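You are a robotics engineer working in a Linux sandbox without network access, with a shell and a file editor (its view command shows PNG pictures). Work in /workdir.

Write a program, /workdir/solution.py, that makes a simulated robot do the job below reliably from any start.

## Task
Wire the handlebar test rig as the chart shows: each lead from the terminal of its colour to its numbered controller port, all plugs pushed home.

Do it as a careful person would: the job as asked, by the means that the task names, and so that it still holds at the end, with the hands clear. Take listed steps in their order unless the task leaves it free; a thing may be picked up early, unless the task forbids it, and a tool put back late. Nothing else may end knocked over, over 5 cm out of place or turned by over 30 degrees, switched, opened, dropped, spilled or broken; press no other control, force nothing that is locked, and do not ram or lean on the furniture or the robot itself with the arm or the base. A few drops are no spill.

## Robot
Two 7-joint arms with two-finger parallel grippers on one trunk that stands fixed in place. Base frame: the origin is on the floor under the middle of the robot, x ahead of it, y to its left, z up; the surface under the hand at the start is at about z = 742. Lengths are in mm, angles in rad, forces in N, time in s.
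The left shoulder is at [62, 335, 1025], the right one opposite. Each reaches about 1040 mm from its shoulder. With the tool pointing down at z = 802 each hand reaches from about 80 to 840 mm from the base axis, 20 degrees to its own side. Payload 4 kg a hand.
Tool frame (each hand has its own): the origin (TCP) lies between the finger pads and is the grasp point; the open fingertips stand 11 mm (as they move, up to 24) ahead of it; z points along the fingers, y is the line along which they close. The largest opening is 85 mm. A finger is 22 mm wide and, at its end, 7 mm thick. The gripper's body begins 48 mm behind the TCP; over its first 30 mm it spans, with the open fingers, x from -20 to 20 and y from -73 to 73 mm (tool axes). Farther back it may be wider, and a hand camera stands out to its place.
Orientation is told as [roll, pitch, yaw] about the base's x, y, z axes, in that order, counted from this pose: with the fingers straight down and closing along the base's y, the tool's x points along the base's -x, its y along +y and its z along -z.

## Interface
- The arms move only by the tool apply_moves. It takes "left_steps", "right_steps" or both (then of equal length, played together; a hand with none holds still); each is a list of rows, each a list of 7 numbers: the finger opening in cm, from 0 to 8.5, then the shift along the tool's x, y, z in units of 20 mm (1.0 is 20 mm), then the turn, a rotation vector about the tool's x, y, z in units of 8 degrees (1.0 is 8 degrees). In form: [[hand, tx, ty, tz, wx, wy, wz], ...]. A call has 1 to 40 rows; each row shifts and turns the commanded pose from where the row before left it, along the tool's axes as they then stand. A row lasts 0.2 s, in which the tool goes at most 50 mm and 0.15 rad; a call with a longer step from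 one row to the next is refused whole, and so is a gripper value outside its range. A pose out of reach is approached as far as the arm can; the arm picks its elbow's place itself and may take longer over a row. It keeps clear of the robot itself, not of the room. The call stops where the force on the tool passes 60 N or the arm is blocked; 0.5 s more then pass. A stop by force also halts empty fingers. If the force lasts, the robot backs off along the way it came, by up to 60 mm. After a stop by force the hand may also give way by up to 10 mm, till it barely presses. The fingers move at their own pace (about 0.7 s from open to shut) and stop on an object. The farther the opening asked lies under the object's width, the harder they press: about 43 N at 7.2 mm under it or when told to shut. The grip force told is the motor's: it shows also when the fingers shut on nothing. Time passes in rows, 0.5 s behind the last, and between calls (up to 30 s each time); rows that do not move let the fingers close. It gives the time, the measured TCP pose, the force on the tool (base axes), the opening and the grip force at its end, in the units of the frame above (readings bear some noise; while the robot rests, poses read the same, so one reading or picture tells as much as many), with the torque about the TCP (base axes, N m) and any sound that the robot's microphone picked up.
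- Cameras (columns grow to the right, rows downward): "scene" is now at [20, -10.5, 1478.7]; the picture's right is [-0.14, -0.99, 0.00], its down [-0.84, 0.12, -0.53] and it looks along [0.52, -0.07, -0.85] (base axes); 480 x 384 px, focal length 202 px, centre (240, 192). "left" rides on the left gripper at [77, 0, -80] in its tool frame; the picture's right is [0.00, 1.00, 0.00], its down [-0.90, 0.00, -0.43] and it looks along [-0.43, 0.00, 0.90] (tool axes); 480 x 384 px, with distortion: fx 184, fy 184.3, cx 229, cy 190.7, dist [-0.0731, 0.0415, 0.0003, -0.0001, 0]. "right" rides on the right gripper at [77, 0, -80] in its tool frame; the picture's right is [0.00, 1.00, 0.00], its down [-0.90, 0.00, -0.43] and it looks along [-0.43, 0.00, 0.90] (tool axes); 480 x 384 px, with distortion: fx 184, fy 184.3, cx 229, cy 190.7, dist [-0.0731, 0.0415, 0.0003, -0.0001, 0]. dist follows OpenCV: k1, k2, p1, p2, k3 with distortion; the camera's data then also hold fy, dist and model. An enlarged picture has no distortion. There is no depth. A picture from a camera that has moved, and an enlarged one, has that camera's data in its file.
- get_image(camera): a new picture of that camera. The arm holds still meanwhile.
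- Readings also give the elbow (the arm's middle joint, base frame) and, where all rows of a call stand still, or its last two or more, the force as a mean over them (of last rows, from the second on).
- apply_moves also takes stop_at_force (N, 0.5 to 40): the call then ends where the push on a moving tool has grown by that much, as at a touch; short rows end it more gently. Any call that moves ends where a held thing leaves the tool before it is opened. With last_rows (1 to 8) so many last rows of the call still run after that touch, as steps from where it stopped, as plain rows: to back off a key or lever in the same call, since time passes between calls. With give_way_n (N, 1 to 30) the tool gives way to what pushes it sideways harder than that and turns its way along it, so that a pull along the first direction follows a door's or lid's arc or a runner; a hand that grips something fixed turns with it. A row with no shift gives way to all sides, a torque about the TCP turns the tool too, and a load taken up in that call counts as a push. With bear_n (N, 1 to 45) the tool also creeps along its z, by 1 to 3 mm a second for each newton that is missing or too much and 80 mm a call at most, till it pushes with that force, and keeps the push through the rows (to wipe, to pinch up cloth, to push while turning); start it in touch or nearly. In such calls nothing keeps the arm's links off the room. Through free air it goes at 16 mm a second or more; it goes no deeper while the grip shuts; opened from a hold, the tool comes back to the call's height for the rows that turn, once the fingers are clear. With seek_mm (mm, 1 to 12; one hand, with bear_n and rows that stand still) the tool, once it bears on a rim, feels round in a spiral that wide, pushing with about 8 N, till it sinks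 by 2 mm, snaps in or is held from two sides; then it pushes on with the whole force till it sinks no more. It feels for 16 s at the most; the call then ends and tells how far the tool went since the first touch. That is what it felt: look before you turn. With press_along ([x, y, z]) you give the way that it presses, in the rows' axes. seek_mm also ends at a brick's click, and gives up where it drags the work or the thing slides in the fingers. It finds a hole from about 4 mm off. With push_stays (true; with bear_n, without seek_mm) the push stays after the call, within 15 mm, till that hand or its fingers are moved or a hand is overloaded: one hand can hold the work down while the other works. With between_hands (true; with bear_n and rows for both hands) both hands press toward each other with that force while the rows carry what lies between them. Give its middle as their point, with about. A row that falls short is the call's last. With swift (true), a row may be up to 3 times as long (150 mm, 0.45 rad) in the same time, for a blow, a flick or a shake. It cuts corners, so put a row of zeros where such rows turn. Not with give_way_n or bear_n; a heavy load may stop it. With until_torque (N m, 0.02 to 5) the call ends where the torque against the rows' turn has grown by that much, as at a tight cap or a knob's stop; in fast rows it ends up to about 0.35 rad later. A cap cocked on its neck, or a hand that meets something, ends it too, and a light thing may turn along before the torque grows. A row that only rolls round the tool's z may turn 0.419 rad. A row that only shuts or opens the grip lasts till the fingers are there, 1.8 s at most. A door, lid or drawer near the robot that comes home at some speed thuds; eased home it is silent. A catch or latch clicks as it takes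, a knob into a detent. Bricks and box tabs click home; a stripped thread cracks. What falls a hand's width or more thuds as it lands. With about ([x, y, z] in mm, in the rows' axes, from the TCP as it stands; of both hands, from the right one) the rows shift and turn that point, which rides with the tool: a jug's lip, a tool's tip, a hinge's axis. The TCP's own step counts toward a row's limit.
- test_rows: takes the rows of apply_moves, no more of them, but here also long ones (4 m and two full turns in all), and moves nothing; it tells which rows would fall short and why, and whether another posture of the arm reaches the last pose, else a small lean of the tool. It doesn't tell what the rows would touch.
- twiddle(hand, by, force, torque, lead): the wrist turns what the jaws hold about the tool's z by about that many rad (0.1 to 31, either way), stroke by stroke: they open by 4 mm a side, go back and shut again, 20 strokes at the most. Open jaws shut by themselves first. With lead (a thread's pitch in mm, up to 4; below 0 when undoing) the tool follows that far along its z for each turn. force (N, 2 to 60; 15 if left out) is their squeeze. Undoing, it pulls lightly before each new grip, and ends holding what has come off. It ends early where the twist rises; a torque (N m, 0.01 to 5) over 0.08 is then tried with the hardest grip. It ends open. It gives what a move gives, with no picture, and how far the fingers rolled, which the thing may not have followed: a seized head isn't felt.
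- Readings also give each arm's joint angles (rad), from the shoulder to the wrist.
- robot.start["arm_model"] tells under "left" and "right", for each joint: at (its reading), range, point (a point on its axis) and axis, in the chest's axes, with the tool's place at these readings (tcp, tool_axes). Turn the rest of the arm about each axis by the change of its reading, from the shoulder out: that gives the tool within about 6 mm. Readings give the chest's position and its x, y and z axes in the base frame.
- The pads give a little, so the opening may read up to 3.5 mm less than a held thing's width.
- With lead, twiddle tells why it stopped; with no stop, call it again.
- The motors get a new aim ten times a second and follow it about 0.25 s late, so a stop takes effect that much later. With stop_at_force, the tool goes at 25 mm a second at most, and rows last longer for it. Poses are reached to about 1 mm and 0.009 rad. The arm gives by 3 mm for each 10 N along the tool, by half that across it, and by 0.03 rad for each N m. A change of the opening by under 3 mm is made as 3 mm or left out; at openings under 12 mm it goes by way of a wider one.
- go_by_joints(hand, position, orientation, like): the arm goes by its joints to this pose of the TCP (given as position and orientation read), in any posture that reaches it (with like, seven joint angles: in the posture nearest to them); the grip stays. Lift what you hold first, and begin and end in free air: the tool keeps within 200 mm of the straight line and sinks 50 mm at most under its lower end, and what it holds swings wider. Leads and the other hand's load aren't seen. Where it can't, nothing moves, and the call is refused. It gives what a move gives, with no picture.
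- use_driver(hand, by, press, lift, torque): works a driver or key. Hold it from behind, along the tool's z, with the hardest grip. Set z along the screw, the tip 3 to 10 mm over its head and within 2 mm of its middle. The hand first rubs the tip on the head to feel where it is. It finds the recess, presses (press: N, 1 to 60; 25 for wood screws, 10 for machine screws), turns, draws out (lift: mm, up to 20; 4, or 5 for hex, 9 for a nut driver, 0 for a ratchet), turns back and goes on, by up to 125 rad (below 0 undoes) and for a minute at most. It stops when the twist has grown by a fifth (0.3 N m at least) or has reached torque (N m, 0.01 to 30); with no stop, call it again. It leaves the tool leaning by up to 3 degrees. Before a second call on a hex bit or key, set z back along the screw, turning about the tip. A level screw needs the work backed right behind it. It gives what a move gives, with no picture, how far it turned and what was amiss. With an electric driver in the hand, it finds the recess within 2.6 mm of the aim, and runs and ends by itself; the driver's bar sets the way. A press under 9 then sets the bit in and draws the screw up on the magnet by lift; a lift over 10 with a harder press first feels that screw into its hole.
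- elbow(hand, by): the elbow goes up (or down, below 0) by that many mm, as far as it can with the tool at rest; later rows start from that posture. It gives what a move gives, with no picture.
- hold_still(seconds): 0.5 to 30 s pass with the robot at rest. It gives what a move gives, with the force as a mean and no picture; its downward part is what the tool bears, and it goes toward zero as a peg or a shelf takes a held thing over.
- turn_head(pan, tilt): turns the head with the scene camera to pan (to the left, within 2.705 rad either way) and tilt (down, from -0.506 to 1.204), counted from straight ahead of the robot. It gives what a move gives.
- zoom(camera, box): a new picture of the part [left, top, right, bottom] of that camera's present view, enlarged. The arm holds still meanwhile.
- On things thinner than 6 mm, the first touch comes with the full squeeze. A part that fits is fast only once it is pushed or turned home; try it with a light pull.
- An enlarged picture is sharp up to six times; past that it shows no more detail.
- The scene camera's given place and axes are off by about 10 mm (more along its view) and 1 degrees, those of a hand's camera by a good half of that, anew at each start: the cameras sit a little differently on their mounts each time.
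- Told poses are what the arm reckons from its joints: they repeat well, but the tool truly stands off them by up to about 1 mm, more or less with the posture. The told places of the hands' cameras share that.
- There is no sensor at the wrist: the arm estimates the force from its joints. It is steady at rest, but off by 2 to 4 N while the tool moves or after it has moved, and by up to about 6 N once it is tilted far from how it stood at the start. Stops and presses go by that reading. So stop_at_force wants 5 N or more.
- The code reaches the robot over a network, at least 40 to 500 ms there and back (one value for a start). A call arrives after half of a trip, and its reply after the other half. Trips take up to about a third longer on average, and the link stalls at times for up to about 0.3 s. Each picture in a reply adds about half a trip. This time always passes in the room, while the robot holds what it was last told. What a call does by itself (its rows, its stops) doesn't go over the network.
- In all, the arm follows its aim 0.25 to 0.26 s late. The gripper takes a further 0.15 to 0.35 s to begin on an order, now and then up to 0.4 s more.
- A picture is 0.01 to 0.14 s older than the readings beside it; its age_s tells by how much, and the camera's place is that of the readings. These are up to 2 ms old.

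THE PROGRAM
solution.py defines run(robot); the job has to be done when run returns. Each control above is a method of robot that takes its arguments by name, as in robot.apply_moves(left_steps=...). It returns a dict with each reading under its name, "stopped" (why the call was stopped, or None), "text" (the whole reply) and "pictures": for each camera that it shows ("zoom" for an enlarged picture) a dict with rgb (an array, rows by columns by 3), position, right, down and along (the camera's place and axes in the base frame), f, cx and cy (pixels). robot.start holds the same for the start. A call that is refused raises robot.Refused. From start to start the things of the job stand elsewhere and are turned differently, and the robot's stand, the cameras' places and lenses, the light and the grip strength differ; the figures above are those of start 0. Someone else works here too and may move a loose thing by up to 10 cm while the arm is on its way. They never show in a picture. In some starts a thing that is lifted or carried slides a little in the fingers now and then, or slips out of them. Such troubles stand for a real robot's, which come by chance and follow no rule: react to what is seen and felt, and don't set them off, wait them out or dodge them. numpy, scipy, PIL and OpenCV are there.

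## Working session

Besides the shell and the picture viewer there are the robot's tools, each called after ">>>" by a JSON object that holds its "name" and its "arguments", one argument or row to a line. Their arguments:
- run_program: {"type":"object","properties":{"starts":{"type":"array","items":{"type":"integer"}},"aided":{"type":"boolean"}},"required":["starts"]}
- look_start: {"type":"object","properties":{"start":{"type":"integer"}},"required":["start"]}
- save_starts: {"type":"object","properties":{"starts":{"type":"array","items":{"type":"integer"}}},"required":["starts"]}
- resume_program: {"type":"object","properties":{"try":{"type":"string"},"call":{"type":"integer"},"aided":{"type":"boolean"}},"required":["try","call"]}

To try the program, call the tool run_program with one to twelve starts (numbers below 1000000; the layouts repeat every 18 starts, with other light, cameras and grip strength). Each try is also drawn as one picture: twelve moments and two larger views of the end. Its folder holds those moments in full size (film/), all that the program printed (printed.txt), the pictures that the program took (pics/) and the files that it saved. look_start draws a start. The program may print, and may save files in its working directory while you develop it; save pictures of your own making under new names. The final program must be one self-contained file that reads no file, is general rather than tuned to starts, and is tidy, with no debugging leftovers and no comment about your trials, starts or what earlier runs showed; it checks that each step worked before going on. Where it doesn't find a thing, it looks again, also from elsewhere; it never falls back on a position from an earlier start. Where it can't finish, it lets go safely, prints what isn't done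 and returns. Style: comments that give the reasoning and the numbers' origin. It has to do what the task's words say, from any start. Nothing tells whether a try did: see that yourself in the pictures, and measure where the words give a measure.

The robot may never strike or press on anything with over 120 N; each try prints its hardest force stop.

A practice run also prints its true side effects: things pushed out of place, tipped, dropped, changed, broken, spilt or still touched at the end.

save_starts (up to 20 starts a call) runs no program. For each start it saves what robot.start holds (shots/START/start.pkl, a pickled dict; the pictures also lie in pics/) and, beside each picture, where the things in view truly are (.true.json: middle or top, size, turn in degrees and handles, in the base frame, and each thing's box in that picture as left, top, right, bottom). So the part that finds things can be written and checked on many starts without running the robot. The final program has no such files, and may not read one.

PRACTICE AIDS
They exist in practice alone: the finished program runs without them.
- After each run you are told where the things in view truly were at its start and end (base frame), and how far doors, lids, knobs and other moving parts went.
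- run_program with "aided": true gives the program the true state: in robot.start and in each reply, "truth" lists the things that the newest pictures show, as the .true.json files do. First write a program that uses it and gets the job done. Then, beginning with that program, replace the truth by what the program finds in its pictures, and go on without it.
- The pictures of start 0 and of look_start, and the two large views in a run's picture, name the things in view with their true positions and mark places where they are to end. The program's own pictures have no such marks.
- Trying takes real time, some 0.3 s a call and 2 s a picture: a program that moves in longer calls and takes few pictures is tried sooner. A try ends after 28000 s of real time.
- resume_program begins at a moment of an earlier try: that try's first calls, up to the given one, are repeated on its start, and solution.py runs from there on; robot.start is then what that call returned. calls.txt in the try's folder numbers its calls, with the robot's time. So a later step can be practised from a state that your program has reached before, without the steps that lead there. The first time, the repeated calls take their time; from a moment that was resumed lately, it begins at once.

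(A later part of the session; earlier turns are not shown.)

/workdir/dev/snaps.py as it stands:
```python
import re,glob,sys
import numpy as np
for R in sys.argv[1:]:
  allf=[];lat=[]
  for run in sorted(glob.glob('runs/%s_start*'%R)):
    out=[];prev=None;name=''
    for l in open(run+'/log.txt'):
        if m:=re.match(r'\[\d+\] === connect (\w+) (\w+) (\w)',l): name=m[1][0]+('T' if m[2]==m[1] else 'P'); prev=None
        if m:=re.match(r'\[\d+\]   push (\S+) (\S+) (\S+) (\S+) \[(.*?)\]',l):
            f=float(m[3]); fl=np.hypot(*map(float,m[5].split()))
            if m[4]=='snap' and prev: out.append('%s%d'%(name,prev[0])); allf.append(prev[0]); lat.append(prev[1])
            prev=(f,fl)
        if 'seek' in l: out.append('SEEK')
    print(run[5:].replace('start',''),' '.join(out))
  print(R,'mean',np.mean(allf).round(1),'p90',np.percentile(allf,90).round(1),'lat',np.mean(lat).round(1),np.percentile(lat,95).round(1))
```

>>> {"name": "run_program", "arguments": {
  "starts": [41,167,158,155,169,170,171,172,173,174,175,176],
  "aided": true
}}

```text
start 41: the program ran to its end; ended at 922 s after 457 calls; force stops 0; side effects: none; picture: runs/044_start41/film.png
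truly, at the start (base frame, mm): white rig lead middle [419.0, -36.0, 745.0]; white lead plug middle [546.0, 2.0, 748.0], turned -86.0 degrees; white lead plug middle [548.0, -69.0, 748.0], turned -90.0 degrees; red rig lead middle [461.0, -303.0, 746.0]; red lead plug middle [588.0, -280.0, 748.0], turned -99.0 degrees; red lead plug middle [588.0, -353.0, 748.0], turned -95.0 degrees; green rig lead middle [436.0, 295.0, 745.0]; green lead plug middle [570.0, 290.0, 748.0], turned -108.0 degrees; green lead plug middle [547.0, 222.0, 748.0], turned -108.0 degrees; blue rig lead middle [464.0, 62.0, 746.0]; blue lead plug middle [548.0, 167.0, 748.0], turned -55.0 degrees; blue lead plug middle [588.0, 108.0, 748.0], turned -56.0 degrees; yellow rig lead middle [454.0, -242.0, 745.0]; yellow lead plug middle [536.0, -137.0, 748.0], turned -53.0 degrees; yellow lead plug middle [578.0, -195.0, 748.0], turned -55.0 degrees
truly, at the end (base frame, mm): white rig lead middle [538.0, 124.0, 767.0]; white lead plug middle [623.0, 279.0, 784.0], turned -90.0 degrees; white lead plug middle [622.0, -60.0, 784.0], turned -93.0 degrees; red rig lead middle [502.0, 93.0, 761.0]; red lead plug middle [623.0, 189.0, 784.0], turned -90.0 degrees; red lead plug middle [623.0, 7.0, 784.0], turned -90.0 degrees; green rig lead middle [503.0, 5.0, 762.0]; green lead plug middle [623.0, 99.0, 784.0], turned -90.0 degrees; green lead plug middle [623.0, -95.0, 784.0], turned -90.0 degrees; blue rig lead middle [503.0, -118.0, 764.0]; blue lead plug middle [623.0, -27.0, 784.0], turned -90.0 degrees; blue lead plug middle [623.0, -221.0, 784.0], turned -91.0 degrees; yellow rig lead middle [506.0, -220.0, 758.0]; yellow lead plug middle [623.0, -129.0, 784.0], turned -89.0 degrees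; yellow lead plug middle [623.0, -311.0, 784.0], turned -90.0 degrees; folded blue t-shirt middle [407.0, 514.0, 769.0], turned -89.0 degrees
Setback with the green lead: the hand was stopped on its way.
Setback with the green lead: a cord holds the hand.
The white lead runs from its terminal to port 3; both plugs are home.
The red lead runs from its terminal to port 1; both plugs are home.
The green lead runs from its terminal to port 4; both plugs are home.
The blue lead runs from its terminal to port 2; both plugs are home.
The yellow lead runs from its terminal to port 5; both plugs are home.

start 167: the program ran to its end; ended at 747 s after 381 calls; force stops 0; side effects: none; picture: runs/044_start167/film.png
truly, at the start (base frame, mm): white rig lead middle [419.0, -36.0, 745.0]; white lead plug middle [546.0, 2.0, 748.0], turned -86.0 degrees; white lead plug middle [548.0, -69.0, 748.0], turned -90.0 degrees; red rig lead middle [461.0, -303.0, 746.0]; red lead plug middle [588.0, -280.0, 748.0], turned -99.0 degrees; red lead plug middle [588.0, -353.0, 748.0], turned -95.0 degrees; green rig lead middle [436.0, 295.0, 745.0]; green lead plug middle [570.0, 290.0, 748.0], turned -108.0 degrees; green lead plug middle [547.0, 222.0, 748.0], turned -108.0 degrees; blue rig lead middle [464.0, 62.0, 746.0]; blue lead plug middle [548.0, 167.0, 748.0], turned -55.0 degrees; blue lead plug middle [588.0, 108.0, 748.0], turned -56.0 degrees; yellow rig lead middle [454.0, -242.0, 745.0]; yellow lead plug middle [536.0, -137.0, 748.0], turned -53.0 degrees; yellow lead plug middle [578.0, -195.0, 748.0], turned -55.0 degrees
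truly, at the end (base frame, mm): white rig lead middle [533.0, 110.0, 763.0]; white lead plug middle [623.0, 279.0, 784.0], turned -89.0 degrees; white lead plug middle [623.0, -61.0, 784.0], turned -91.0 degrees; red rig lead middle [507.0, 74.0, 762.0]; red lead plug middle [623.0, 189.0, 784.0], turned -90.0 degrees; red lead plug middle [623.0, 7.0, 784.0], turned -90.0 degrees; green rig lead middle [512.0, 5.0, 774.0]; green lead plug middle [623.0, -95.0, 784.0], turned 135.0 degrees; green lead plug middle [623.0, 99.0, 784.0], turned -89.0 degrees; blue rig lead middle [504.0, -126.0, 762.0]; blue lead plug middle [623.0, -27.0, 784.0], turned -90.0 degrees; blue lead plug middle [623.0, -221.0, 784.0], turned -90.0 degrees; yellow rig lead middle [506.0, -221.0, 758.0]; yellow lead plug middle [623.0, -129.0, 784.0], turned -89.0 degrees; yellow lead plug middle [623.0, -311.0, 784.0], turned -90.0 degrees; folded blue t-shirt middle [407.0, 514.0, 769.0], turned -89.0 degrees
Setback with the red lead: the fingers came down on something.
The white lead runs from its terminal to port 3; both plugs are home.
The red lead runs from its terminal to port 1; both plugs are home.
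The green lead runs from its terminal to port 4; both plugs are home.
The blue lead runs from its terminal to port 2; both plugs are home.
The yellow lead runs from its terminal to port 5; both plugs are home.

start 158: the program ran to its end; ended at 858 s after 383 calls; force stops 0; side effects: none; picture: runs/044_start158/film.png
truly, at the start (base frame, mm): white rig lead middle [516.0, -32.0, 745.0]; white lead plug middle [647.0, -4.0, 748.0], turned -94.0 degrees; white lead plug middle [642.0, -76.0, 748.0], turned -94.0 degrees; red rig lead middle [434.0, -273.0, 745.0]; red lead plug middle [567.0, -283.0, 748.0], turned -110.0 degrees; red lead plug middle [543.0, -351.0, 748.0], turned -110.0 degrees; green rig lead middle [442.0, 145.0, 745.0]; green lead plug middle [550.0, 224.0, 748.0], turned -69.0 degrees; green lead plug middle [575.0, 156.0, 748.0], turned -70.0 degrees; blue rig lead middle [410.0, 11.0, 745.0]; blue lead plug middle [543.0, 16.0, 748.0], turned -103.0 degrees; blue lead plug middle [527.0, -54.0, 748.0], turned -104.0 degrees; yellow rig lead middle [441.0, -142.0, 745.0]; yellow lead plug middle [574.0, -131.0, 748.0], turned -101.0 degrees; yellow lead plug middle [561.0, -202.0, 748.0], turned -101.0 degrees; folded blue t-shirt middle [456.0, 464.0, 769.0], turned -89.0 degrees
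truly, at the end (base frame, mm): white rig lead middle [582.0, 60.0, 766.0]; white lead plug middle [673.0, 229.0, 784.0], turned -89.0 degrees; white lead plug middle [673.0, -110.0, 784.0], turned -91.0 degrees; red rig lead middle [555.0, 54.0, 773.0]; red lead plug middle [673.0, -43.0, 784.0], turned -90.0 degrees; green rig lead middle [554.0, -45.0, 760.0]; green lead plug middle [673.0, 49.0, 784.0], turned -89.0 degrees; green lead plug middle [673.0, -144.0, 784.0], turned -91.0 degrees; blue rig lead middle [553.0, -172.0, 763.0]; blue lead plug middle [673.0, -77.0, 784.0], turned -90.0 degrees; blue lead plug middle [673.0, -271.0, 784.0], turned -90.0 degrees; yellow rig lead middle [552.0, -274.0, 762.0]; yellow lead plug middle [673.0, -179.0, 784.0], turned -89.0 degrees; yellow lead plug middle [673.0, -361.0, 784.0], turned -90.0 degrees; folded blue t-shirt middle [456.0, 464.0, 769.0], turned -89.0 degrees; folded blue t-shirt middle [473.0, 469.0, 749.0], turned -91.0 degrees
The white lead runs from its terminal to port 3; both plugs are home.
The red lead runs from its terminal to port 1; both plugs are home.
The green lead runs from its terminal to port 4; both plugs are home.
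The blue lead runs from its terminal to port 2; both plugs are home.
The yellow lead runs from its terminal to port 5; both plugs are home.

start 155: the program ran to its end; ended at 1190 s after 619 calls; force stops 0; side effects: none; picture: runs/044_start155/film.png
truly, at the start (base frame, mm): white rig lead middle [413.0, 30.0, 745.0]; white lead plug middle [540.0, -11.0, 748.0], turned -124.0 degrees; white lead plug middle [500.0, -71.0, 748.0], turned -124.0 degrees; red rig lead middle [404.0, -310.0, 745.0]; red lead plug middle [531.0, -270.0, 748.0], turned -88.0 degrees; red lead plug middle [533.0, -342.0, 748.0], turned -88.0 degrees; green rig lead middle [409.0, 155.0, 745.0]; green lead plug middle [539.0, 183.0, 748.0], turned -93.0 degrees; green lead plug middle [535.0, 111.0, 748.0], turned -93.0 degrees; blue rig lead middle [333.0, 63.0, 743.0]; blue lead plug middle [465.0, 71.0, 748.0], turned -102.0 degrees; blue lead plug middle [453.0, 6.0, 748.0], turned -98.0 degrees; yellow rig lead middle [399.0, -186.0, 745.0]; yellow lead plug middle [522.0, -133.0, 748.0], turned -82.0 degrees; yellow lead plug middle [531.0, -205.0, 748.0], turned -82.0 degrees; scrap tray middle [552.0, -469.0, 756.0], turned -90.0 degrees
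truly, at the end (base frame, mm): white rig lead middle [533.0, 112.0, 767.0]; white lead plug middle [622.0, 279.0, 784.0], turned -88.0 degrees; white lead plug middle [623.0, -61.0, 784.0], turned 30.0 degrees; red rig lead middle [502.0, 103.0, 761.0]; red lead plug middle [623.0, 7.0, 784.0], turned -90.0 degrees; green rig lead middle [504.0, 6.0, 760.0]; green lead plug middle [623.0, 99.0, 784.0], turned -90.0 degrees; green lead plug middle [623.0, -95.0, 784.0], turned -91.0 degrees; blue rig lead middle [503.0, -132.0, 764.0]; blue lead plug middle [623.0, -27.0, 784.0], turned -90.0 degrees; blue lead plug middle [623.0, -221.0, 784.0], turned -90.0 degrees; yellow rig lead middle [502.0, -221.0, 762.0]; yellow lead plug middle [623.0, -129.0, 784.0], turned -90.0 degrees; yellow lead plug middle [623.0, -311.0, 784.0], turned -90.0 degrees; folded blue t-shirt middle [406.0, 514.0, 769.0], turned -89.0 degrees; red knurled nut middle [532.0, -629.0, 859.0], turned -90.0 degrees
Setback with the green lead: the plug sits badly in the fingers.
Setback with the white lead: the plug is not where it seemed to be.
Setback with the white lead: the fingers came down on something.
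Setback with the white lead: the fingers came down on something.
Setback with the white lead: the plug is not cleanly in the fingers.
Setback with the blue lead: the fingers came down on something.
Setback with the white lead: the plug sits badly in the fingers.
Setback with the white lead: the pin does not find the hole.
The white lead runs from its terminal to port 3; both plugs are home.
The red lead runs from its terminal to port 1; both plugs are home.
The green lead runs from its terminal to port 4; both plugs are home.
The blue lead runs from its terminal to port 2; both plugs are home.
The yellow lead runs from its terminal to port 5; both plugs are home.

start 169: the program ran to its end; ended at 705 s after 348 calls; force stops 0; side effects: none; picture: runs/044_start169/film.png
truly, at the start (base frame, mm): white rig lead middle [409.0, -9.0, 745.0]; white lead plug middle [542.0, -17.0, 748.0], turned -109.0 degrees; white lead plug middle [519.0, -85.0, 748.0], turned -109.0 degrees; red rig lead middle [445.0, -287.0, 745.0]; red lead plug middle [564.0, -228.0, 748.0], turned -79.0 degrees; red lead plug middle [578.0, -299.0, 748.0], turned -79.0 degrees; green rig lead middle [352.0, 214.0, 744.0]; green lead plug middle [478.0, 257.0, 748.0], turned -87.0 degrees; green lead plug middle [483.0, 185.0, 748.0], turned -87.0 degrees; blue rig lead middle [410.0, 121.0, 745.0]; blue lead plug middle [541.0, 143.0, 748.0], turned -96.0 degrees; blue lead plug middle [533.0, 71.0, 748.0], turned -96.0 degrees; yellow rig lead middle [444.0, -150.0, 745.0]; yellow lead plug middle [574.0, -121.0, 748.0], turned -93.0 degrees; yellow lead plug middle [570.0, -193.0, 748.0], turned -93.0 degrees
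truly, at the end (base frame, mm): white rig lead middle [534.0, 109.0, 763.0]; white lead plug middle [623.0, 279.0, 784.0], turned -89.0 degrees; white lead plug middle [623.0, -61.0, 784.0], turned -91.0 degrees; red rig lead middle [506.0, 104.0, 772.0]; red lead plug middle [623.0, 7.0, 784.0], turned -90.0 degrees; red lead plug middle [623.0, 189.0, 784.0], turned 89.0 degrees; green rig lead middle [503.0, -1.0, 763.0]; green lead plug middle [623.0, -95.0, 784.0], turned -90.0 degrees; blue rig lead middle [506.0, -116.0, 770.0]; blue lead plug middle [623.0, -221.0, 784.0], turned -90.0 degrees; blue lead plug middle [623.0, -27.0, 784.0], turned 90.0 degrees; yellow rig lead middle [502.0, -220.0, 763.0]; yellow lead plug middle [623.0, -129.0, 784.0], turned -89.0 degrees; yellow lead plug middle [623.0, -311.0, 784.0], turned -90.0 degrees; folded blue t-shirt middle [407.0, 514.0, 769.0], turned -89.0 degrees; red knurled nut middle [532.0, -629.0, 859.0], turned -90.0 degrees
The white lead runs from its terminal to port 3; both plugs are home.
The red lead runs from its terminal to port 1; both plugs are home.
The green lead runs from its terminal to port 4; both plugs are home.
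The blue lead runs from its terminal to port 2; both plugs are home.
The yellow lead runs from its terminal to port 5; both plugs are home.

start 170: the program ran to its end; ended at 752 s after 350 calls; force stops 0; side effects: none; picture: runs/044_start170/film.png
truly, at the start (base frame, mm): white rig lead middle [454.0, -6.0, 745.0]; white lead plug middle [587.0, -5.0, 748.0], turned -105.0 degrees; white lead plug middle [568.0, -75.0, 748.0], turned -105.0 degrees; red rig lead middle [456.0, -299.0, 745.0]; red lead plug middle [572.0, -234.0, 748.0], turned -76.0 degrees; red lead plug middle [589.0, -304.0, 748.0], turned -76.0 degrees; green rig lead middle [337.0, 153.0, 744.0]; green lead plug middle [426.0, 252.0, 748.0], turned -58.0 degrees; green lead plug middle [465.0, 191.0, 748.0], turned -58.0 degrees; blue rig lead middle [460.0, 160.0, 745.0]; blue lead plug middle [587.0, 181.0, 748.0], turned -94.0 degrees; blue lead plug middle [582.0, 109.0, 748.0], turned -94.0 degrees; yellow rig lead middle [450.0, -154.0, 745.0]; yellow lead plug middle [578.0, -117.0, 748.0], turned -89.0 degrees; yellow lead plug middle [578.0, -189.0, 748.0], turned -89.0 degrees; scrap tray middle [552.0, -469.0, 756.0], turned -90.0 degrees
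truly, at the end (base frame, mm): white rig lead middle [534.0, 109.0, 762.0]; white lead plug middle [623.0, 279.0, 784.0], turned -89.0 degrees; white lead plug middle [623.0, -60.0, 784.0], turned -91.0 degrees; red rig lead middle [506.0, 104.0, 771.0]; red lead plug middle [623.0, 7.0, 784.0], turned -90.0 degrees; red lead plug middle [623.0, 189.0, 784.0], turned 90.0 degrees; green rig lead middle [503.0, -1.0, 763.0]; green lead plug middle [623.0, -95.0, 784.0], turned -90.0 degrees; blue rig lead middle [503.0, -117.0, 762.0]; blue lead plug middle [623.0, -27.0, 784.0], turned -89.0 degrees; blue lead plug middle [623.0, -220.0, 784.0], turned -91.0 degrees; yellow rig lead middle [502.0, -220.0, 762.0]; yellow lead plug middle [623.0, -129.0, 784.0], turned -90.0 degrees; yellow lead plug middle [623.0, -311.0, 784.0], turned -90.0 degrees; folded blue t-shirt middle [406.0, 514.0, 769.0], turned -89.0 degrees; red knurled nut middle [532.0, -629.0, 859.0], turned -90.0 degrees
The white lead runs from its terminal to port 3; both plugs are home.
The red lead runs from its terminal to port 1; both plugs are home.
The green lead runs from its terminal to port 4; both plugs are home.
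The blue lead runs from its terminal to port 2; both plugs are home.
The yellow lead runs from its terminal to port 5; both plugs are home.

start 171: the program ran to its end; ended at 1105 s after 473 calls; force stops 0; side effects: none; picture: runs/044_start171/film.png
truly, at the start (base frame, mm): white rig lead middle [421.0, -59.0, 745.0]; white lead plug middle [536.0, 8.0, 748.0], turned -75.0 degrees; white lead plug middle [554.0, -62.0, 748.0], turned -75.0 degrees; red rig lead middle [437.0, -340.0, 745.0]; red lead plug middle [530.0, -244.0, 748.0], turned -60.0 degrees; red lead plug middle [566.0, -306.0, 748.0], turned -60.0 degrees; green rig lead middle [447.0, 256.0, 745.0]; green lead plug middle [579.0, 275.0, 748.0], turned -97.0 degrees; green lead plug middle [570.0, 204.0, 748.0], turned -97.0 degrees; blue rig lead middle [418.0, 130.0, 745.0]; blue lead plug middle [545.0, 172.0, 748.0], turned -88.0 degrees; blue lead plug middle [548.0, 100.0, 748.0], turned -88.0 degrees; yellow rig lead middle [447.0, -205.0, 745.0]; yellow lead plug middle [551.0, -122.0, 748.0], turned -67.0 degrees; yellow lead plug middle [580.0, -188.0, 748.0], turned -67.0 degrees
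truly, at the end (base frame, mm): white rig lead middle [534.0, 109.0, 764.0]; white lead plug middle [623.0, 279.0, 784.0], turned -88.0 degrees; white lead plug middle [623.0, -61.0, 784.0], turned -91.0 degrees; red rig lead middle [523.0, 93.0, 769.0]; red lead plug middle [623.0, 7.0, 784.0], turned -90.0 degrees; red lead plug middle [623.0, 189.0, 784.0], turned -65.0 degrees; green rig lead middle [514.0, -5.0, 771.0]; green lead plug middle [623.0, -95.0, 783.0], turned 115.0 degrees; green lead plug middle [622.0, 100.0, 784.0], turned -91.0 degrees; blue rig lead middle [503.0, -123.0, 762.0]; blue lead plug middle [623.0, -27.0, 784.0], turned -90.0 degrees; blue lead plug middle [623.0, -221.0, 784.0], turned -90.0 degrees; yellow rig lead middle [502.0, -220.0, 762.0]; yellow lead plug middle [623.0, -129.0, 784.0], turned -90.0 degrees; yellow lead plug middle [623.0, -311.0, 784.0], turned -90.0 degrees; folded blue t-shirt middle [406.0, 514.0, 769.0], turned -89.0 degrees
Setback with the green lead: the plug is not where it seemed to be.
Setback with the green lead: the fingers did not close on the cord.
Setback with the green lead: the fingers did not close on the cord.
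Setback with the green lead: the fingers did not close on the cord.
Setback with the red lead: the plug is not where it seemed to be.
Setback with the red lead: the plug is not cleanly in the fingers.
The white lead runs from its terminal to port 3; both plugs are home.
The red lead runs from its terminal to port 1; both plugs are home.
The green lead runs from its terminal to port 4; both plugs are home.
The blue lead runs from its terminal to port 2; both plugs are home.
The yellow lead runs from its terminal to port 5; both plugs are home.

start 172: the program ran to its end; ended at 781 s after 343 calls; force stops 0; side effects: none; picture: runs/044_start172/film.png
truly, at the start (base frame, mm): white rig lead middle [442.0, -17.0, 746.0]; white lead plug middle [573.0, 20.0, 748.0], turned -85.0 degrees; white lead plug middle [568.0, -50.0, 748.0], turned -90.0 degrees; red rig lead middle [411.0, -324.0, 745.0]; red lead plug middle [523.0, -252.0, 748.0], turned -73.0 degrees; red lead plug middle [545.0, -321.0, 748.0], turned -73.0 degrees; green rig lead middle [395.0, 315.0, 744.0]; green lead plug middle [524.0, 282.0, 748.0], turned -120.0 degrees; green lead plug middle [488.0, 220.0, 748.0], turned -120.0 degrees; blue rig lead middle [420.0, 46.0, 745.0]; blue lead plug middle [531.0, 126.0, 748.0], turned -68.0 degrees; blue lead plug middle [549.0, 59.0, 748.0], turned -72.0 degrees; yellow rig lead middle [405.0, -203.0, 745.0]; yellow lead plug middle [519.0, -134.0, 748.0], turned -74.0 degrees; yellow lead plug middle [539.0, -203.0, 748.0], turned -74.0 degrees
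truly, at the end (base frame, mm): white rig lead middle [534.0, 109.0, 763.0]; white lead plug middle [623.0, 279.0, 784.0], turned -90.0 degrees; white lead plug middle [623.0, -61.0, 784.0], turned -90.0 degrees; red rig lead middle [506.0, 104.0, 771.0]; red lead plug middle [623.0, 7.0, 784.0], turned -90.0 degrees; green rig lead middle [503.0, 0.0, 762.0]; green lead plug middle [623.0, -95.0, 784.0], turned -91.0 degrees; blue rig lead middle [505.0, -118.0, 769.0]; blue lead plug middle [623.0, -221.0, 784.0], turned -90.0 degrees; blue lead plug middle [623.0, -27.0, 784.0], turned 90.0 degrees; yellow rig lead middle [502.0, -224.0, 762.0]; yellow lead plug middle [623.0, -129.0, 784.0], turned -90.0 degrees; yellow lead plug middle [623.0, -311.0, 784.0], turned -90.0 degrees; folded blue t-shirt middle [406.0, 514.0, 769.0], turned -89.0 degrees; red knurled nut middle [532.0, -629.0, 859.0], turned -90.0 degrees; brass axle sleeve middle [532.0, -629.0, 844.0], turned -90.0 degrees
The white lead runs from its terminal to port 3; both plugs are home.
The red lead runs from its terminal to port 1; both plugs are home.
The green lead runs from its terminal to port 4; both plugs are home.
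The blue lead runs from its terminal to port 2; both plugs are home.
The yellow lead runs from its terminal to port 5; both plugs are home.

start 173: the program ran to its end; ended at 1052 s after 507 calls; force stops 0; side effects: none; picture: runs/044_start173/film.png
truly, at the start (base frame, mm): white rig lead middle [413.0, 30.0, 745.0]; white lead plug middle [540.0, -11.0, 748.0], turned -124.0 degrees; white lead plug middle [500.0, -71.0, 748.0], turned -124.0 degrees; red rig lead middle [404.0, -311.0, 745.0]; red lead plug middle [531.0, -271.0, 748.0], turned -88.0 degrees; red lead plug middle [533.0, -343.0, 748.0], turned -88.0 degrees; green rig lead middle [409.0, 154.0, 745.0]; green lead plug middle [539.0, 183.0, 748.0], turned -93.0 degrees; green lead plug middle [535.0, 111.0, 748.0], turned -93.0 degrees; blue rig lead middle [333.0, 63.0, 743.0]; blue lead plug middle [465.0, 71.0, 748.0], turned -102.0 degrees; blue lead plug middle [453.0, 6.0, 748.0], turned -98.0 degrees; yellow rig lead middle [399.0, -186.0, 745.0]; yellow lead plug middle [522.0, -134.0, 748.0], turned -82.0 degrees; yellow lead plug middle [531.0, -205.0, 748.0], turned -82.0 degrees; scrap tray middle [552.0, -469.0, 756.0], turned -90.0 degrees
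truly, at the end (base frame, mm): white rig lead middle [532.0, 108.0, 768.0]; white lead plug middle [623.0, 279.0, 784.0], turned -89.0 degrees; white lead plug middle [623.0, -61.0, 784.0], turned -90.0 degrees; red rig lead middle [502.0, 98.0, 763.0]; red lead plug middle [623.0, 7.0, 784.0], turned -90.0 degrees; green rig lead middle [504.0, 1.0, 761.0]; green lead plug middle [623.0, 99.0, 784.0], turned -89.0 degrees; green lead plug middle [623.0, -95.0, 784.0], turned -90.0 degrees; blue rig lead middle [503.0, -127.0, 762.0]; blue lead plug middle [623.0, -27.0, 784.0], turned -90.0 degrees; blue lead plug middle [623.0, -221.0, 784.0], turned -90.0 degrees; yellow rig lead middle [502.0, -222.0, 762.0]; yellow lead plug middle [623.0, -129.0, 784.0], turned -90.0 degrees; yellow lead plug middle [623.0, -311.0, 784.0], turned -90.0 degrees; folded blue t-shirt middle [411.0, 522.0, 769.0], turned -91.0 degrees; red knurled nut middle [532.0, -629.0, 859.0], turned -90.0 degrees
Setback with the white lead: the plug is not where it seemed to be.
Setback with the white lead: the fingers did not close on the plug.
Setback with the white lead: no hand gets at the cord.
Setback with the white lead: the plug is not where it seemed to be.
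Setback with the blue lead: the plug is not cleanly in the fingers.
Setback with the blue lead: the plug is not cleanly in the fingers.
Setback with the blue lead: the hand was stopped on its way.
The white lead runs from its terminal to port 3; both plugs are home.
The red lead runs from its terminal to port 1; both plugs are home.
The green lead runs from its terminal to port 4; both plugs are home.
The blue lead runs from its terminal to port 2; both plugs are home.
The yellow lead runs from its terminal to port 5; both plugs are home.

start 174: the program ran to its end; ended at 793 s after 342 calls; force stops 0; side effects: none; picture: runs/044_start174/film.png
truly, at the start (base frame, mm): white rig lead middle [461.0, -122.0, 745.0]; white lead plug middle [592.0, -98.0, 748.0], turned -95.0 degrees; white lead plug middle [586.0, -169.0, 748.0], turned -95.0 degrees; red rig lead middle [466.0, -409.0, 745.0]; red lead plug middle [595.0, -376.0, 748.0], turned -91.0 degrees; red lead plug middle [593.0, -448.0, 748.0], turned -91.0 degrees; green rig lead middle [409.0, 124.0, 744.0]; green lead plug middle [522.0, 196.0, 748.0], turned -71.0 degrees; green lead plug middle [539.0, 134.0, 748.0], turned -76.0 degrees; blue rig lead middle [450.0, 56.0, 746.0]; blue lead plug middle [584.0, 72.0, 748.0], turned -98.0 degrees; blue lead plug middle [569.0, -1.0, 748.0], turned -103.0 degrees; yellow rig lead middle [454.0, -254.0, 745.0]; yellow lead plug middle [584.0, -223.0, 748.0], turned -92.0 degrees; yellow lead plug middle [581.0, -295.0, 748.0], turned -92.0 degrees; scrap tray middle [602.0, -569.0, 756.0], turned -90.0 degrees
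truly, at the end (base frame, mm): white rig lead middle [584.0, 10.0, 762.0]; white lead plug middle [673.0, 179.0, 784.0], turned -89.0 degrees; white lead plug middle [673.0, -161.0, 784.0], turned -90.0 degrees; red rig lead middle [552.0, -6.0, 763.0]; red lead plug middle [673.0, 89.0, 784.0], turned -90.0 degrees; red lead plug middle [673.0, -93.0, 784.0], turned -90.0 degrees; green rig lead middle [553.0, -101.0, 763.0]; green lead plug middle [673.0, -1.0, 784.0], turned -90.0 degrees; green lead plug middle [673.0, -195.0, 784.0], turned -90.0 degrees; blue rig lead middle [553.0, -227.0, 763.0]; blue lead plug middle [673.0, -127.0, 784.0], turned -89.0 degrees; blue lead plug middle [673.0, -321.0, 784.0], turned -90.0 degrees; yellow rig lead middle [552.0, -322.0, 762.0]; yellow lead plug middle [673.0, -229.0, 784.0], turned -89.0 degrees; yellow lead plug middle [673.0, -411.0, 784.0], turned -90.0 degrees; folded blue t-shirt middle [456.0, 414.0, 769.0], turned -89.0 degrees
The white lead runs from its terminal to port 3; both plugs are home.
The red lead runs from its terminal to port 1; both plugs are home.
The green lead runs from its terminal to port 4; both plugs are home.
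The blue lead runs from its terminal to port 2; both plugs are home.
The yellow lead runs from its terminal to port 5; both plugs are home.

start 175: the program ran to its end; ended at 834 s after 423 calls; force stops 0; side effects: none; picture: runs/044_start175/film.png
truly, at the start (base frame, mm): white rig lead middle [434.0, -14.0, 745.0]; white lead plug middle [567.0, 1.0, 748.0], turned -99.0 degrees; white lead plug middle [555.0, -70.0, 748.0], turned -99.0 degrees; red rig lead middle [437.0, -315.0, 745.0]; red lead plug middle [569.0, -302.0, 748.0], turned -100.0 degrees; red lead plug middle [557.0, -373.0, 748.0], turned -100.0 degrees; green rig lead middle [422.0, 299.0, 745.0]; green lead plug middle [555.0, 295.0, 748.0], turned -107.0 degrees; green lead plug middle [534.0, 226.0, 748.0], turned -107.0 degrees; blue rig lead middle [377.0, 125.0, 745.0]; blue lead plug middle [509.0, 143.0, 748.0], turned -98.0 degrees; blue lead plug middle [499.0, 71.0, 748.0], turned -98.0 degrees; yellow rig lead middle [461.0, -146.0, 745.0]; yellow lead plug middle [591.0, -117.0, 748.0], turned -93.0 degrees; yellow lead plug middle [587.0, -189.0, 748.0], turned -93.0 degrees
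truly, at the end (base frame, mm): white rig lead middle [534.0, 108.0, 763.0]; white lead plug middle [622.0, 279.0, 784.0], turned -88.0 degrees; white lead plug middle [622.0, -60.0, 784.0], turned -93.0 degrees; red rig lead middle [502.0, 93.0, 763.0]; red lead plug middle [622.0, 7.0, 784.0], turned -90.0 degrees; green rig lead middle [540.0, -21.0, 765.0]; green lead plug middle [623.0, -95.0, 784.0], turned -90.0 degrees; blue rig lead middle [504.0, -130.0, 761.0]; blue lead plug middle [623.0, -27.0, 784.0], turned -89.0 degrees; blue lead plug middle [623.0, -221.0, 784.0], turned -90.0 degrees; yellow rig lead middle [502.0, -226.0, 761.0]; yellow lead plug middle [623.0, -129.0, 784.0], turned -89.0 degrees; yellow lead plug middle [623.0, -311.0, 784.0], turned -90.0 degrees; folded blue t-shirt middle [406.0, 514.0, 769.0], turned -89.0 degrees; red knurled nut middle [532.0, -629.0, 859.0], turned -90.0 degrees; brass axle sleeve middle [532.0, -629.0, 844.0], turned -90.0 degrees
Setback with the blue lead: the fingers did not close on the plug.
Setback with the green lead: the plug is not where it seemed to be.
Setback with the green lead: the hand was stopped on its way.
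The white lead runs from its terminal to port 3; both plugs are home.
The red lead runs from its terminal to port 1; both plugs are home.
The green lead runs from its terminal to port 4; both plugs are home.
The blue lead runs from its terminal to port 2; both plugs are home.
The yellow lead runs from its terminal to port 5; both plugs are home.

start 176: the program ran to its end; ended at 2256 s after 1265 calls; force stops 0; side effects: none; picture: runs/044_start176/film.png
truly, at the start (base frame, mm): white rig lead middle [516.0, -32.0, 745.0]; white lead plug middle [647.0, -4.0, 748.0], turned -94.0 degrees; white lead plug middle [642.0, -76.0, 748.0], turned -94.0 degrees; red rig lead middle [434.0, -273.0, 745.0]; red lead plug middle [567.0, -283.0, 748.0], turned -110.0 degrees; red lead plug middle [543.0, -351.0, 748.0], turned -110.0 degrees; green rig lead middle [442.0, 145.0, 745.0]; green lead plug middle [550.0, 224.0, 748.0], turned -69.0 degrees; green lead plug middle [575.0, 156.0, 748.0], turned -70.0 degrees; blue rig lead middle [410.0, 11.0, 745.0]; blue lead plug middle [543.0, 16.0, 748.0], turned -103.0 degrees; blue lead plug middle [527.0, -54.0, 748.0], turned -104.0 degrees; yellow rig lead middle [441.0, -142.0, 745.0]; yellow lead plug middle [574.0, -131.0, 748.0], turned -101.0 degrees; yellow lead plug middle [561.0, -202.0, 748.0], turned -101.0 degrees; scrap tray middle [602.0, -519.0, 756.0], turned -90.0 degrees
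truly, at the end (base frame, mm): white rig lead middle [582.0, 60.0, 765.0]; white lead plug middle [673.0, 229.0, 784.0], turned -89.0 degrees; white lead plug middle [673.0, -111.0, 784.0], turned -91.0 degrees; red rig lead middle [554.0, 52.0, 771.0]; red lead plug middle [673.0, -43.0, 784.0], turned -90.0 degrees; green rig lead middle [554.0, -41.0, 760.0]; green lead plug middle [673.0, 49.0, 784.0], turned -90.0 degrees; green lead plug middle [672.0, -144.0, 783.0], turned -92.0 degrees; blue rig lead middle [535.0, -134.0, 814.0]; blue lead plug middle [673.0, -271.0, 784.0], turned -90.0 degrees; blue lead plug middle [484.0, 48.0, 764.0], turned 148.0 degrees; yellow rig lead middle [552.0, -271.0, 762.0]; yellow lead plug middle [673.0, -179.0, 784.0], turned -90.0 degrees; yellow lead plug middle [673.0, -361.0, 784.0], turned -90.0 degrees; folded blue t-shirt middle [456.0, 464.0, 769.0], turned -89.0 degrees; folded blue t-shirt middle [473.0, 469.0, 749.0], turned -91.0 degrees
Setback with the blue lead: the plug is not where it seemed to be.
Setback with the blue lead: the plug is not where it seemed to be.
Setback with the blue lead: the plug is not where it seemed to be.
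Setback with the blue lead: the plug is not where it seemed to be.
Setback with the blue lead: the plug is not where it seemed to be.
Setback with the blue lead: the plug is not where it seemed to be.
Setback with the blue lead: the plug is not where it seemed to be.
Setback with the blue lead: the plug is not where it seemed to be.
Setback with the blue lead: the plug is not where it seemed to be.
Setback with the blue lead: the plug is not where it seemed to be.
Setback with the blue lead: the plug is not where it seemed to be.
Setback with the blue lead: the plug is not where it seemed to be.
Setback with the blue lead: the plug is not where it seemed to be.
Setback with the blue lead: the plug is not where it seemed to be.
Setback with the blue lead: the plug is not where it seemed to be.
Setback with the blue lead: the plug is not where it seemed to be.
Setback with the blue lead: the plug is not where it seemed to be.
Setback with the blue lead: the plug is not where it seemed to be.
Setback with the blue lead: the plug is not where it seemed to be.
Setback with the blue lead: the plug is not where it seemed to be.
Setback with the blue lead: the plug is not where it seemed to be.
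Setback with the blue lead: the plug is not where it seemed to be.
Setback with the blue lead: the plug is not where it seemed to be.
Setback with the blue lead: the plug is not where it seemed to be.
Setback with the blue lead: the plug is not where it seemed to be.
Setback with the blue lead: the plug is not where it seemed to be.
Setback with the blue lead: the plug is not where it seemed to be.
Setback with the blue lead: the plug is not where it seemed to be.
Setback with the blue lead: the plug is not where it seemed to be.
Setback with the blue lead: the plug is not where it seemed to be.
Setback with the blue lead: the plug is not where it seemed to be.
Setback with the blue lead: the plug is not where it seemed to be.
Giving up: too many setbacks.
The white lead runs from its terminal to port 3; both plugs are home.
The red lead runs from its terminal to port 1; both plugs are home.
The green lead runs from its terminal to port 4; both plugs are home.
Not done: the blue lead is not home in port 2.
The yellow lead runs from its terminal to port 5; both plugs are home.
```

```bash
cd /workdir; python3 dev/snaps.py 044; grep -c "back 35" runs/044_*/log.txt | sed 's/runs.044_start//; s/.log.txt//' | tr '\n' ' '; echo; python3 dev/lg2.py $(grep -l TROUBLE runs/044_*/log.txt | xargs -n1 dirname) | sed 's/; [0-9]* SHORT[^;]*from/from/g' | grep -o "^#.*\|.\{0,170\}!!.*"
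```

```text
044_155 yT11 yP10 gP12 gT24 SEEK bT18 bP18 rP12 rT11 wP15
044_158 yT12 yP19 gP9 gT28 wT7 wP17 bT12 bP16 rP11 rT16
044_167 yT16 yP10 wT14 wP16 bT8 bP20 gT14 gP26 rP20 rT14
044_169 yT15 yP7 wT15 wP8 bT13 bP7 gP15 gT15 rP14 rT17
044_170 yT16 yP16 wT19 wP14 bT13 bP8 gP22 gT26 rP11 rT21
044_171 yT8 yP9 wT8 wP9 bT10 bP15 gT10 rP12 rT10 gP14
044_172 yT17 yP15 wT9 wP15 bT13 bP16 gP16 gT24 rP16 rT19
044_173 yT10 yP17 gP11 gT16 wT13 bT13 bP17 rP19 rT7 wP11
044_174 yT9 yP8 wT14 wP16 bT8 bP8 gP14 gT25 rP8 rT7
044_175 yT13 yP8 wT16 wP8 bT12 bP17 gT25 gP9 rP10 rT9
044_176 yT17 yP9 gP15 gT16 wT13 wP12 rP19 rT9 bT16
044_41 yT18 yP17 wT16 wP18 bT11 bP14 wT14 gT23 gP17 rP18 rT7
044 mean 14.5 p90 20.1 lat 3.8 6.2
155:1 158:0 167:1 169:0 170:0 171:0 172:0 173:0 174:1 175:0 176:1 41:0 
# runs/044_start155
38 yellow yellow R 0 from[-104 -144] 8 ; 63 yellow 5 R 0 from[-113 -72] 16 ; 88 green 4 R 0 from[-101 171] -4 ; !! 101 green the plug sits badly in the fingers
from[-95 49] -34 ; 193 STOP stopped in row 2 (left hand): it sank and bears again, or is held from ; seek 9 snap st ; 204 search white [-161 25] 88 1 ; 204 white 3 L 0 ; !! 208 white the plug is not where it seemed to be
218 search white [-161 25] 88 1 ; 218 white 3 L 0 from[-198 36] 155 ; brush [12 13] 0 ; high 12 ; !! 228 white the fingers came down on something
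234 tow white L 0 [-175 186] [-20 77 0] ; 248 white 3 R 0 from[-190 43] -110 ; brush [26 28] 0 ; high 13 ; !! 258 white the fingers came down on something
264 white 3 R 0 from[-196 42] -113 ; brush [-34 -4] 0 ; back -25 ; !! 293 white the plug is not cleanly in the fingers
305 blue blue R 0 from[-150 75] 2 ; brush [-3 -0] 0 ; back -25 ; 345 blue 2 L 0 from[-155 126] 98 ; brush [6 -20] 0 ; high 9 ; !! 355 blue the fingers came down on something
red 1 R 0 from[-103 -281] 1 ; 428 red red L 0 from[-211 318] 89 ; 453 tow white L 3 [-215 230] [20 77 0] ; 466 white 3 R 0 from[-119 98] -77 ; brush [4 7] 0 ; back -25 ; !! 485 white the plug sits badly in the fingers
497 white 3 R 0 from[-122 30] 6 ; !! 524 white the pin does not find the hole
# runs/044_start167
 green L 0 from[-87 283] -17 ; brush [14 -4] 0 ; back 35 ; 244 green 4 R 0 from[-159 -105] -105 ; brush [-1 6] 0 ; back -25 ; 277 red 1 R 0 from[-48 -292] -6 ; high 11 ; !! 282 red the fingers came down on something
# runs/044_start171
 13 ; 112 white 3 R 0 from[-81 -1] -59 ; 137 blue blue R 0 from[-88 161] 2 ; 171 blue 2 L 0 from[-186 165] 80 ; 197 green green L 0 from[-66 264] -8 ; 231 green 4 L 20 ; !! 235 green the plug is not where it seemed to be
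245 search green [-109 -133] 78 0 ; 245 tow green R 0 [-139 34] [-84 84 0] ; !! 250 green the fingers did not close on the cord
260 search green [-109 -132] 79 0 ; 260 tow green R 0 [-142 46] [-84 84 0] ; !! 265 green the fingers did not close on the cord
275 search green [-109 -131] 80 0 ; 275 tow green R 0 [-159 32] [-84 84 0] ; !! 280 green the fingers did not close on the cord
286 red 1 R 0 from[-106 -182] 30 ; 320 red red R 35 ; !! 324 red the plug is not where it seemed to be
334 search red [-129 225] 86 0 ; 334 tow red L 0 [-236 93] [-0 -80 0] ; 347 red red L 0 from[-204 164] 36 ; brush [3 10] 0 ; !! 360 red the plug is not cleanly in the fingers
# runs/044_start173
17 ; 88 green 4 R 0 from[-101 172] -1 ; 113 green green L 0 from[-95 242] 40 ; 139 white white L 0 from[-96 49] -32 ; 183 search white [-153 25] 87 1 ; 183 white 3 L 0 ; !! 187 white the plug is not where it seemed to be
193 white 3 R 0 from[-356 418] 159 ; brush [-1 -2] 0 ; !! 205 white the fingers did not close on the plug
208 SHORT approached as far as the arm can: row 3 (row 3: joint 4 at its end (1 ; 215 search white [-153 26] 87 1 ; !! 215 white no hand gets at the cord
217 white 3 L 0 ; !! 221 white the plug is not where it seemed to be
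224 SHORT roached as far as the arm can: row 4 (row 4: joint 6, 7 at its end (1 ; 228 blue blue R 0 from[-163 19] -28 ; brush [1 2] -1 ; !! 241 blue the plug is not cleanly in the fingers
247 blue blue R 0 from[-163 20] -30 ; brush [17 -6] 0 ; !! 260 blue the plug is not cleanly in the fingers
0 from[-213 94] -77 ; brush [-10 6] 0 ; back -25 ; 293 STOP stopped in row 2 (right hand): the held thing left the tool; the comma ; !stop@293 [-219 122 -12] [-0 0 -2] ; !! 294 blue the hand was stopped on its way
# runs/044_start175
 -2 ; 66 yellow 5 R 0 from[-45 -57] 6 ; 91 white white L 0 from[-69 61] -10 ; 117 white 3 R 0 from[-80 -7] -58 ; 142 blue blue R 0 from[-135 132] -8 ; brush [-19 -6] 1 ; !! 154 blue the fingers did not close on the plug
 -1] ; 169 blue blue R 0 from[-142 126] -11 ; brush [-8 -10] 1 ; back -25 ; 209 blue 2 L 0 from[-188 134] 77 ; 236 green green L 0 from[-80 356] -16 ; 273 green 4 L 20 ; !! 277 green the plug is not where it seemed to be
287 search green [-164 -111] 102 0 ; 287 tow green R 3 [-157 -119] [20 -77 0] ; !stop@289 [-152 -124 7] [-1 -1 0] ; !! 290 green the hand was stopped on its way
# runs/044_start176
reen L 0 from[-137 333] 78 ; 141 white white L 0 from[-39 107] -2 ; 175 white 3 R 0 from[-214 41] -64 ; brush [-8 -3] -0 ; back -25 ; !stop@189 [-220 63 -15] [2 -0 -0] ; !! 190 white the hand was stopped on its way
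196 tow white L 0 [-234 209] [-31 115 0] ; 210 white 3 R 0 from[-226 161] -80 ; brush [-3 -12] -1 ; high 15 ; !! 220 white the fingers came down on something
226 tow white L 0 [-239 233] [-43 25 0] ; 240 white 3 R 0 from[-262 196] -73 ; brush [4 7] -1 ; !! 252 white the fingers did not close on the plug
258 white 3 R 0 from[-289 177] -99 ; brush [-6 -1] -1 ; back -25 ; 290 blue blue R 0 from[-149 110] -35 ; brush [-0 -10] -1 ; high 13 ; !! 300 blue the fingers came down on something
306 blue blue R 0 from[-146 113] -25 ; brush [-1 -9] -1 ; high 12 ; !! 316 blue the fingers came down on something
322 tow blue L 0 [-248 150] [60 103 0] ; 335 blue 2 L 20 ; !! 339 blue the plug is not where it seemed to be
349 search blue [-149 142] 114 2 ; 349 blue blue R 0 from[-154 152] -84 ; brush [-17 -1] -1 ; high 14 ; !! 361 blue the fingers came down on something
] 104 1 ; 436 tow blue L 0 [-201 283] [-84 84 0] ; 450 blue blue R 0 from[-194 266] -52 ; brush [2 1] -0 ; back -25 ; 495 search blue [-196 167] 91 1 ; 495 blue 2 L 20 ; !! 499 blue the plug is not where it seemed to be
509 search blue [-195 166] 91 1 ; 509 blue 2 L 20 ; !! 513 blue the plug is not where it seemed to be
523 search blue [-199 168] 92 1 ; 523 blue 2 L 20 ; !! 527 blue the plug is not where it seemed to be
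537 search blue [-194 166] 90 1 ; 537 blue 2 L 20 ; !! 541 blue the plug is not where it seemed to be
552 search blue [-196 166] 91 1 ; 552 blue 2 L 20 ; !! 556 blue the plug is not where it seemed to be
566 search blue [-194 166] 90 1 ; 566 blue 2 L 20 ; !! 570 blue the plug is not where it seemed to be
580 search blue [-196 167] 91 1 ; 580 blue 2 L 20 ; !! 584 blue the plug is not where it seemed to be
594 search blue [-197 167] 91 1 ; 594 blue 2 L 20 ; !! 598 blue the plug is not where it seemed to be
609 search blue [-198 167] 91 1 ; 609 blue 2 L 20 ; !! 613 blue the plug is not where it seemed to be
623 search blue [-195 166] 91 1 ; 623 blue 2 L 20 ; !! 627 blue the plug is not where it seemed to be
637 search blue [-198 167] 91 1 ; 637 blue 2 L 20 ; !! 641 blue the plug is not where it seemed to be
651 search blue [-194 166] 90 1 ; 651 blue 2 L 20 ; !! 655 blue the plug is not where it seemed to be
666 search blue [-195 166] 91 1 ; 666 blue 2 L 20 ; !! 670 blue the plug is not where it seemed to be
680 search blue [-196 167] 91 1 ; 680 blue 2 L 20 ; !! 684 blue the plug is not where it seemed to be
694 search blue [-194 166] 90 1 ; 694 blue 2 L 20 ; !! 698 blue the plug is not where it seemed to be
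708 search blue [-196 166] 91 1 ; 708 blue 2 L 20 ; !! 712 blue the plug is not where it seemed to be
723 search blue [-198 167] 91 1 ; 723 blue 2 L 20 ; !! 727 blue the plug is not where it seemed to be
737 search blue [-195 166] 91 1 ; 737 blue 2 L 20 ; !! 741 blue the plug is not where it seemed to be
751 search blue [-195 166] 91 1 ; 751 blue 2 L 20 ; !! 755 blue the plug is not where it seemed to be
765 search blue [-194 166] 90 1 ; 765 blue 2 L 20 ; !! 769 blue the plug is not where it seemed to be
779 search blue [-198 167] 91 1 ; 779 blue 2 L 20 ; !! 783 blue the plug is not where it seemed to be
794 search blue [-196 166] 91 1 ; 794 blue 2 L 20 ; !! 798 blue the plug is not where it seemed to be
808 search blue [-197 166] 91 1 ; 808 blue 2 L 20 ; !! 812 blue the plug is not where it seemed to be
822 search blue [-198 167] 91 1 ; 822 blue 2 L 20 ; !! 826 blue the plug is not where it seemed to be
836 search blue [-198 167] 91 1 ; 836 blue 2 L 20 ; !! 840 blue the plug is not where it seemed to be
851 search blue [-194 166] 90 1 ; 851 blue 2 L 20 ; !! 855 blue the plug is not where it seemed to be
865 search blue [-198 167] 91 1 ; 865 blue 2 L 20 ; !! 869 blue the plug is not where it seemed to be
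879 search blue [-195 166] 91 1 ; 879 blue 2 L 20 ; !! 883 blue the plug is not where it seemed to be
893 search blue [-194 166] 90 1 ; 893 blue 2 L 20 ; !! 897 blue the plug is not where it seemed to be
908 search blue [-196 166] 91 1 ; 908 blue 2 L 20 ; !! 912 blue the plug is not where it seemed to be
922 search blue [-195 166] 91 1 ; 922 blue 2 L 20 ; !! 926 blue the plug is not where it seemed to be
936 search blue [-196 167] 91 1 ; 936 blue 2 L 20 ; !! 940 blue the plug is not where it seemed to be
950 search blue [-194 166] 91 1 ; 950 blue 2 L 20 ; !! 954 blue the plug is not where it seemed to be
965 search blue [-194 166] 90 1 ; 965 blue 2 L 20 ; !! 969 blue the plug is not where it seemed to be
979 search blue [-196 167] 91 1 ; 979 blue 2 L 20 ; !! 983 blue the plug is not where it seemed to be
993 search blue [-197 167] 91 1 ; 993 blue 2 L 20 ; !! 997 blue the plug is not where it seemed to be
1007 search blue [-194 165] 90 1 ; 1007 blue 2 L 20 ; !! 1011 blue the plug is not where it seemed to be
1022 search blue [-196 167] 91 1 ; 1022 blue 2 L 20 ; !! 1026 blue the plug is not where it seemed to be
1036 search blue [-197 167] 91 1 ; 1036 blue 2 L 20 ; !! 1040 blue the plug is not where it seemed to be
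1050 search blue [-195 166] 90 1 ; 1050 blue 2 L 20 ; !! 1054 blue the plug is not where it seemed to be
# runs/044_start41
blue R 0 from[-46 169] 33 ; 176 blue 2 L 0 from[-209 165] 78 ; 202 green green L 0 from[-88 281] -20 ; brush [10 -13] -0 ; back -25 ; !stop@218 [-56 279 133] [2 -0 -9] ; !! 219 green the hand was stopped on its way
rise stopped [520 235 833] [3 -1 -3] ; rise stopped [521 235 837] [3 -3 -3] ; rise stopped [525 235 852] [7 -1 -6] ; rise stopped [529 234 866] [11 -1 -12] ; !! 235 green a cord holds the hand
```

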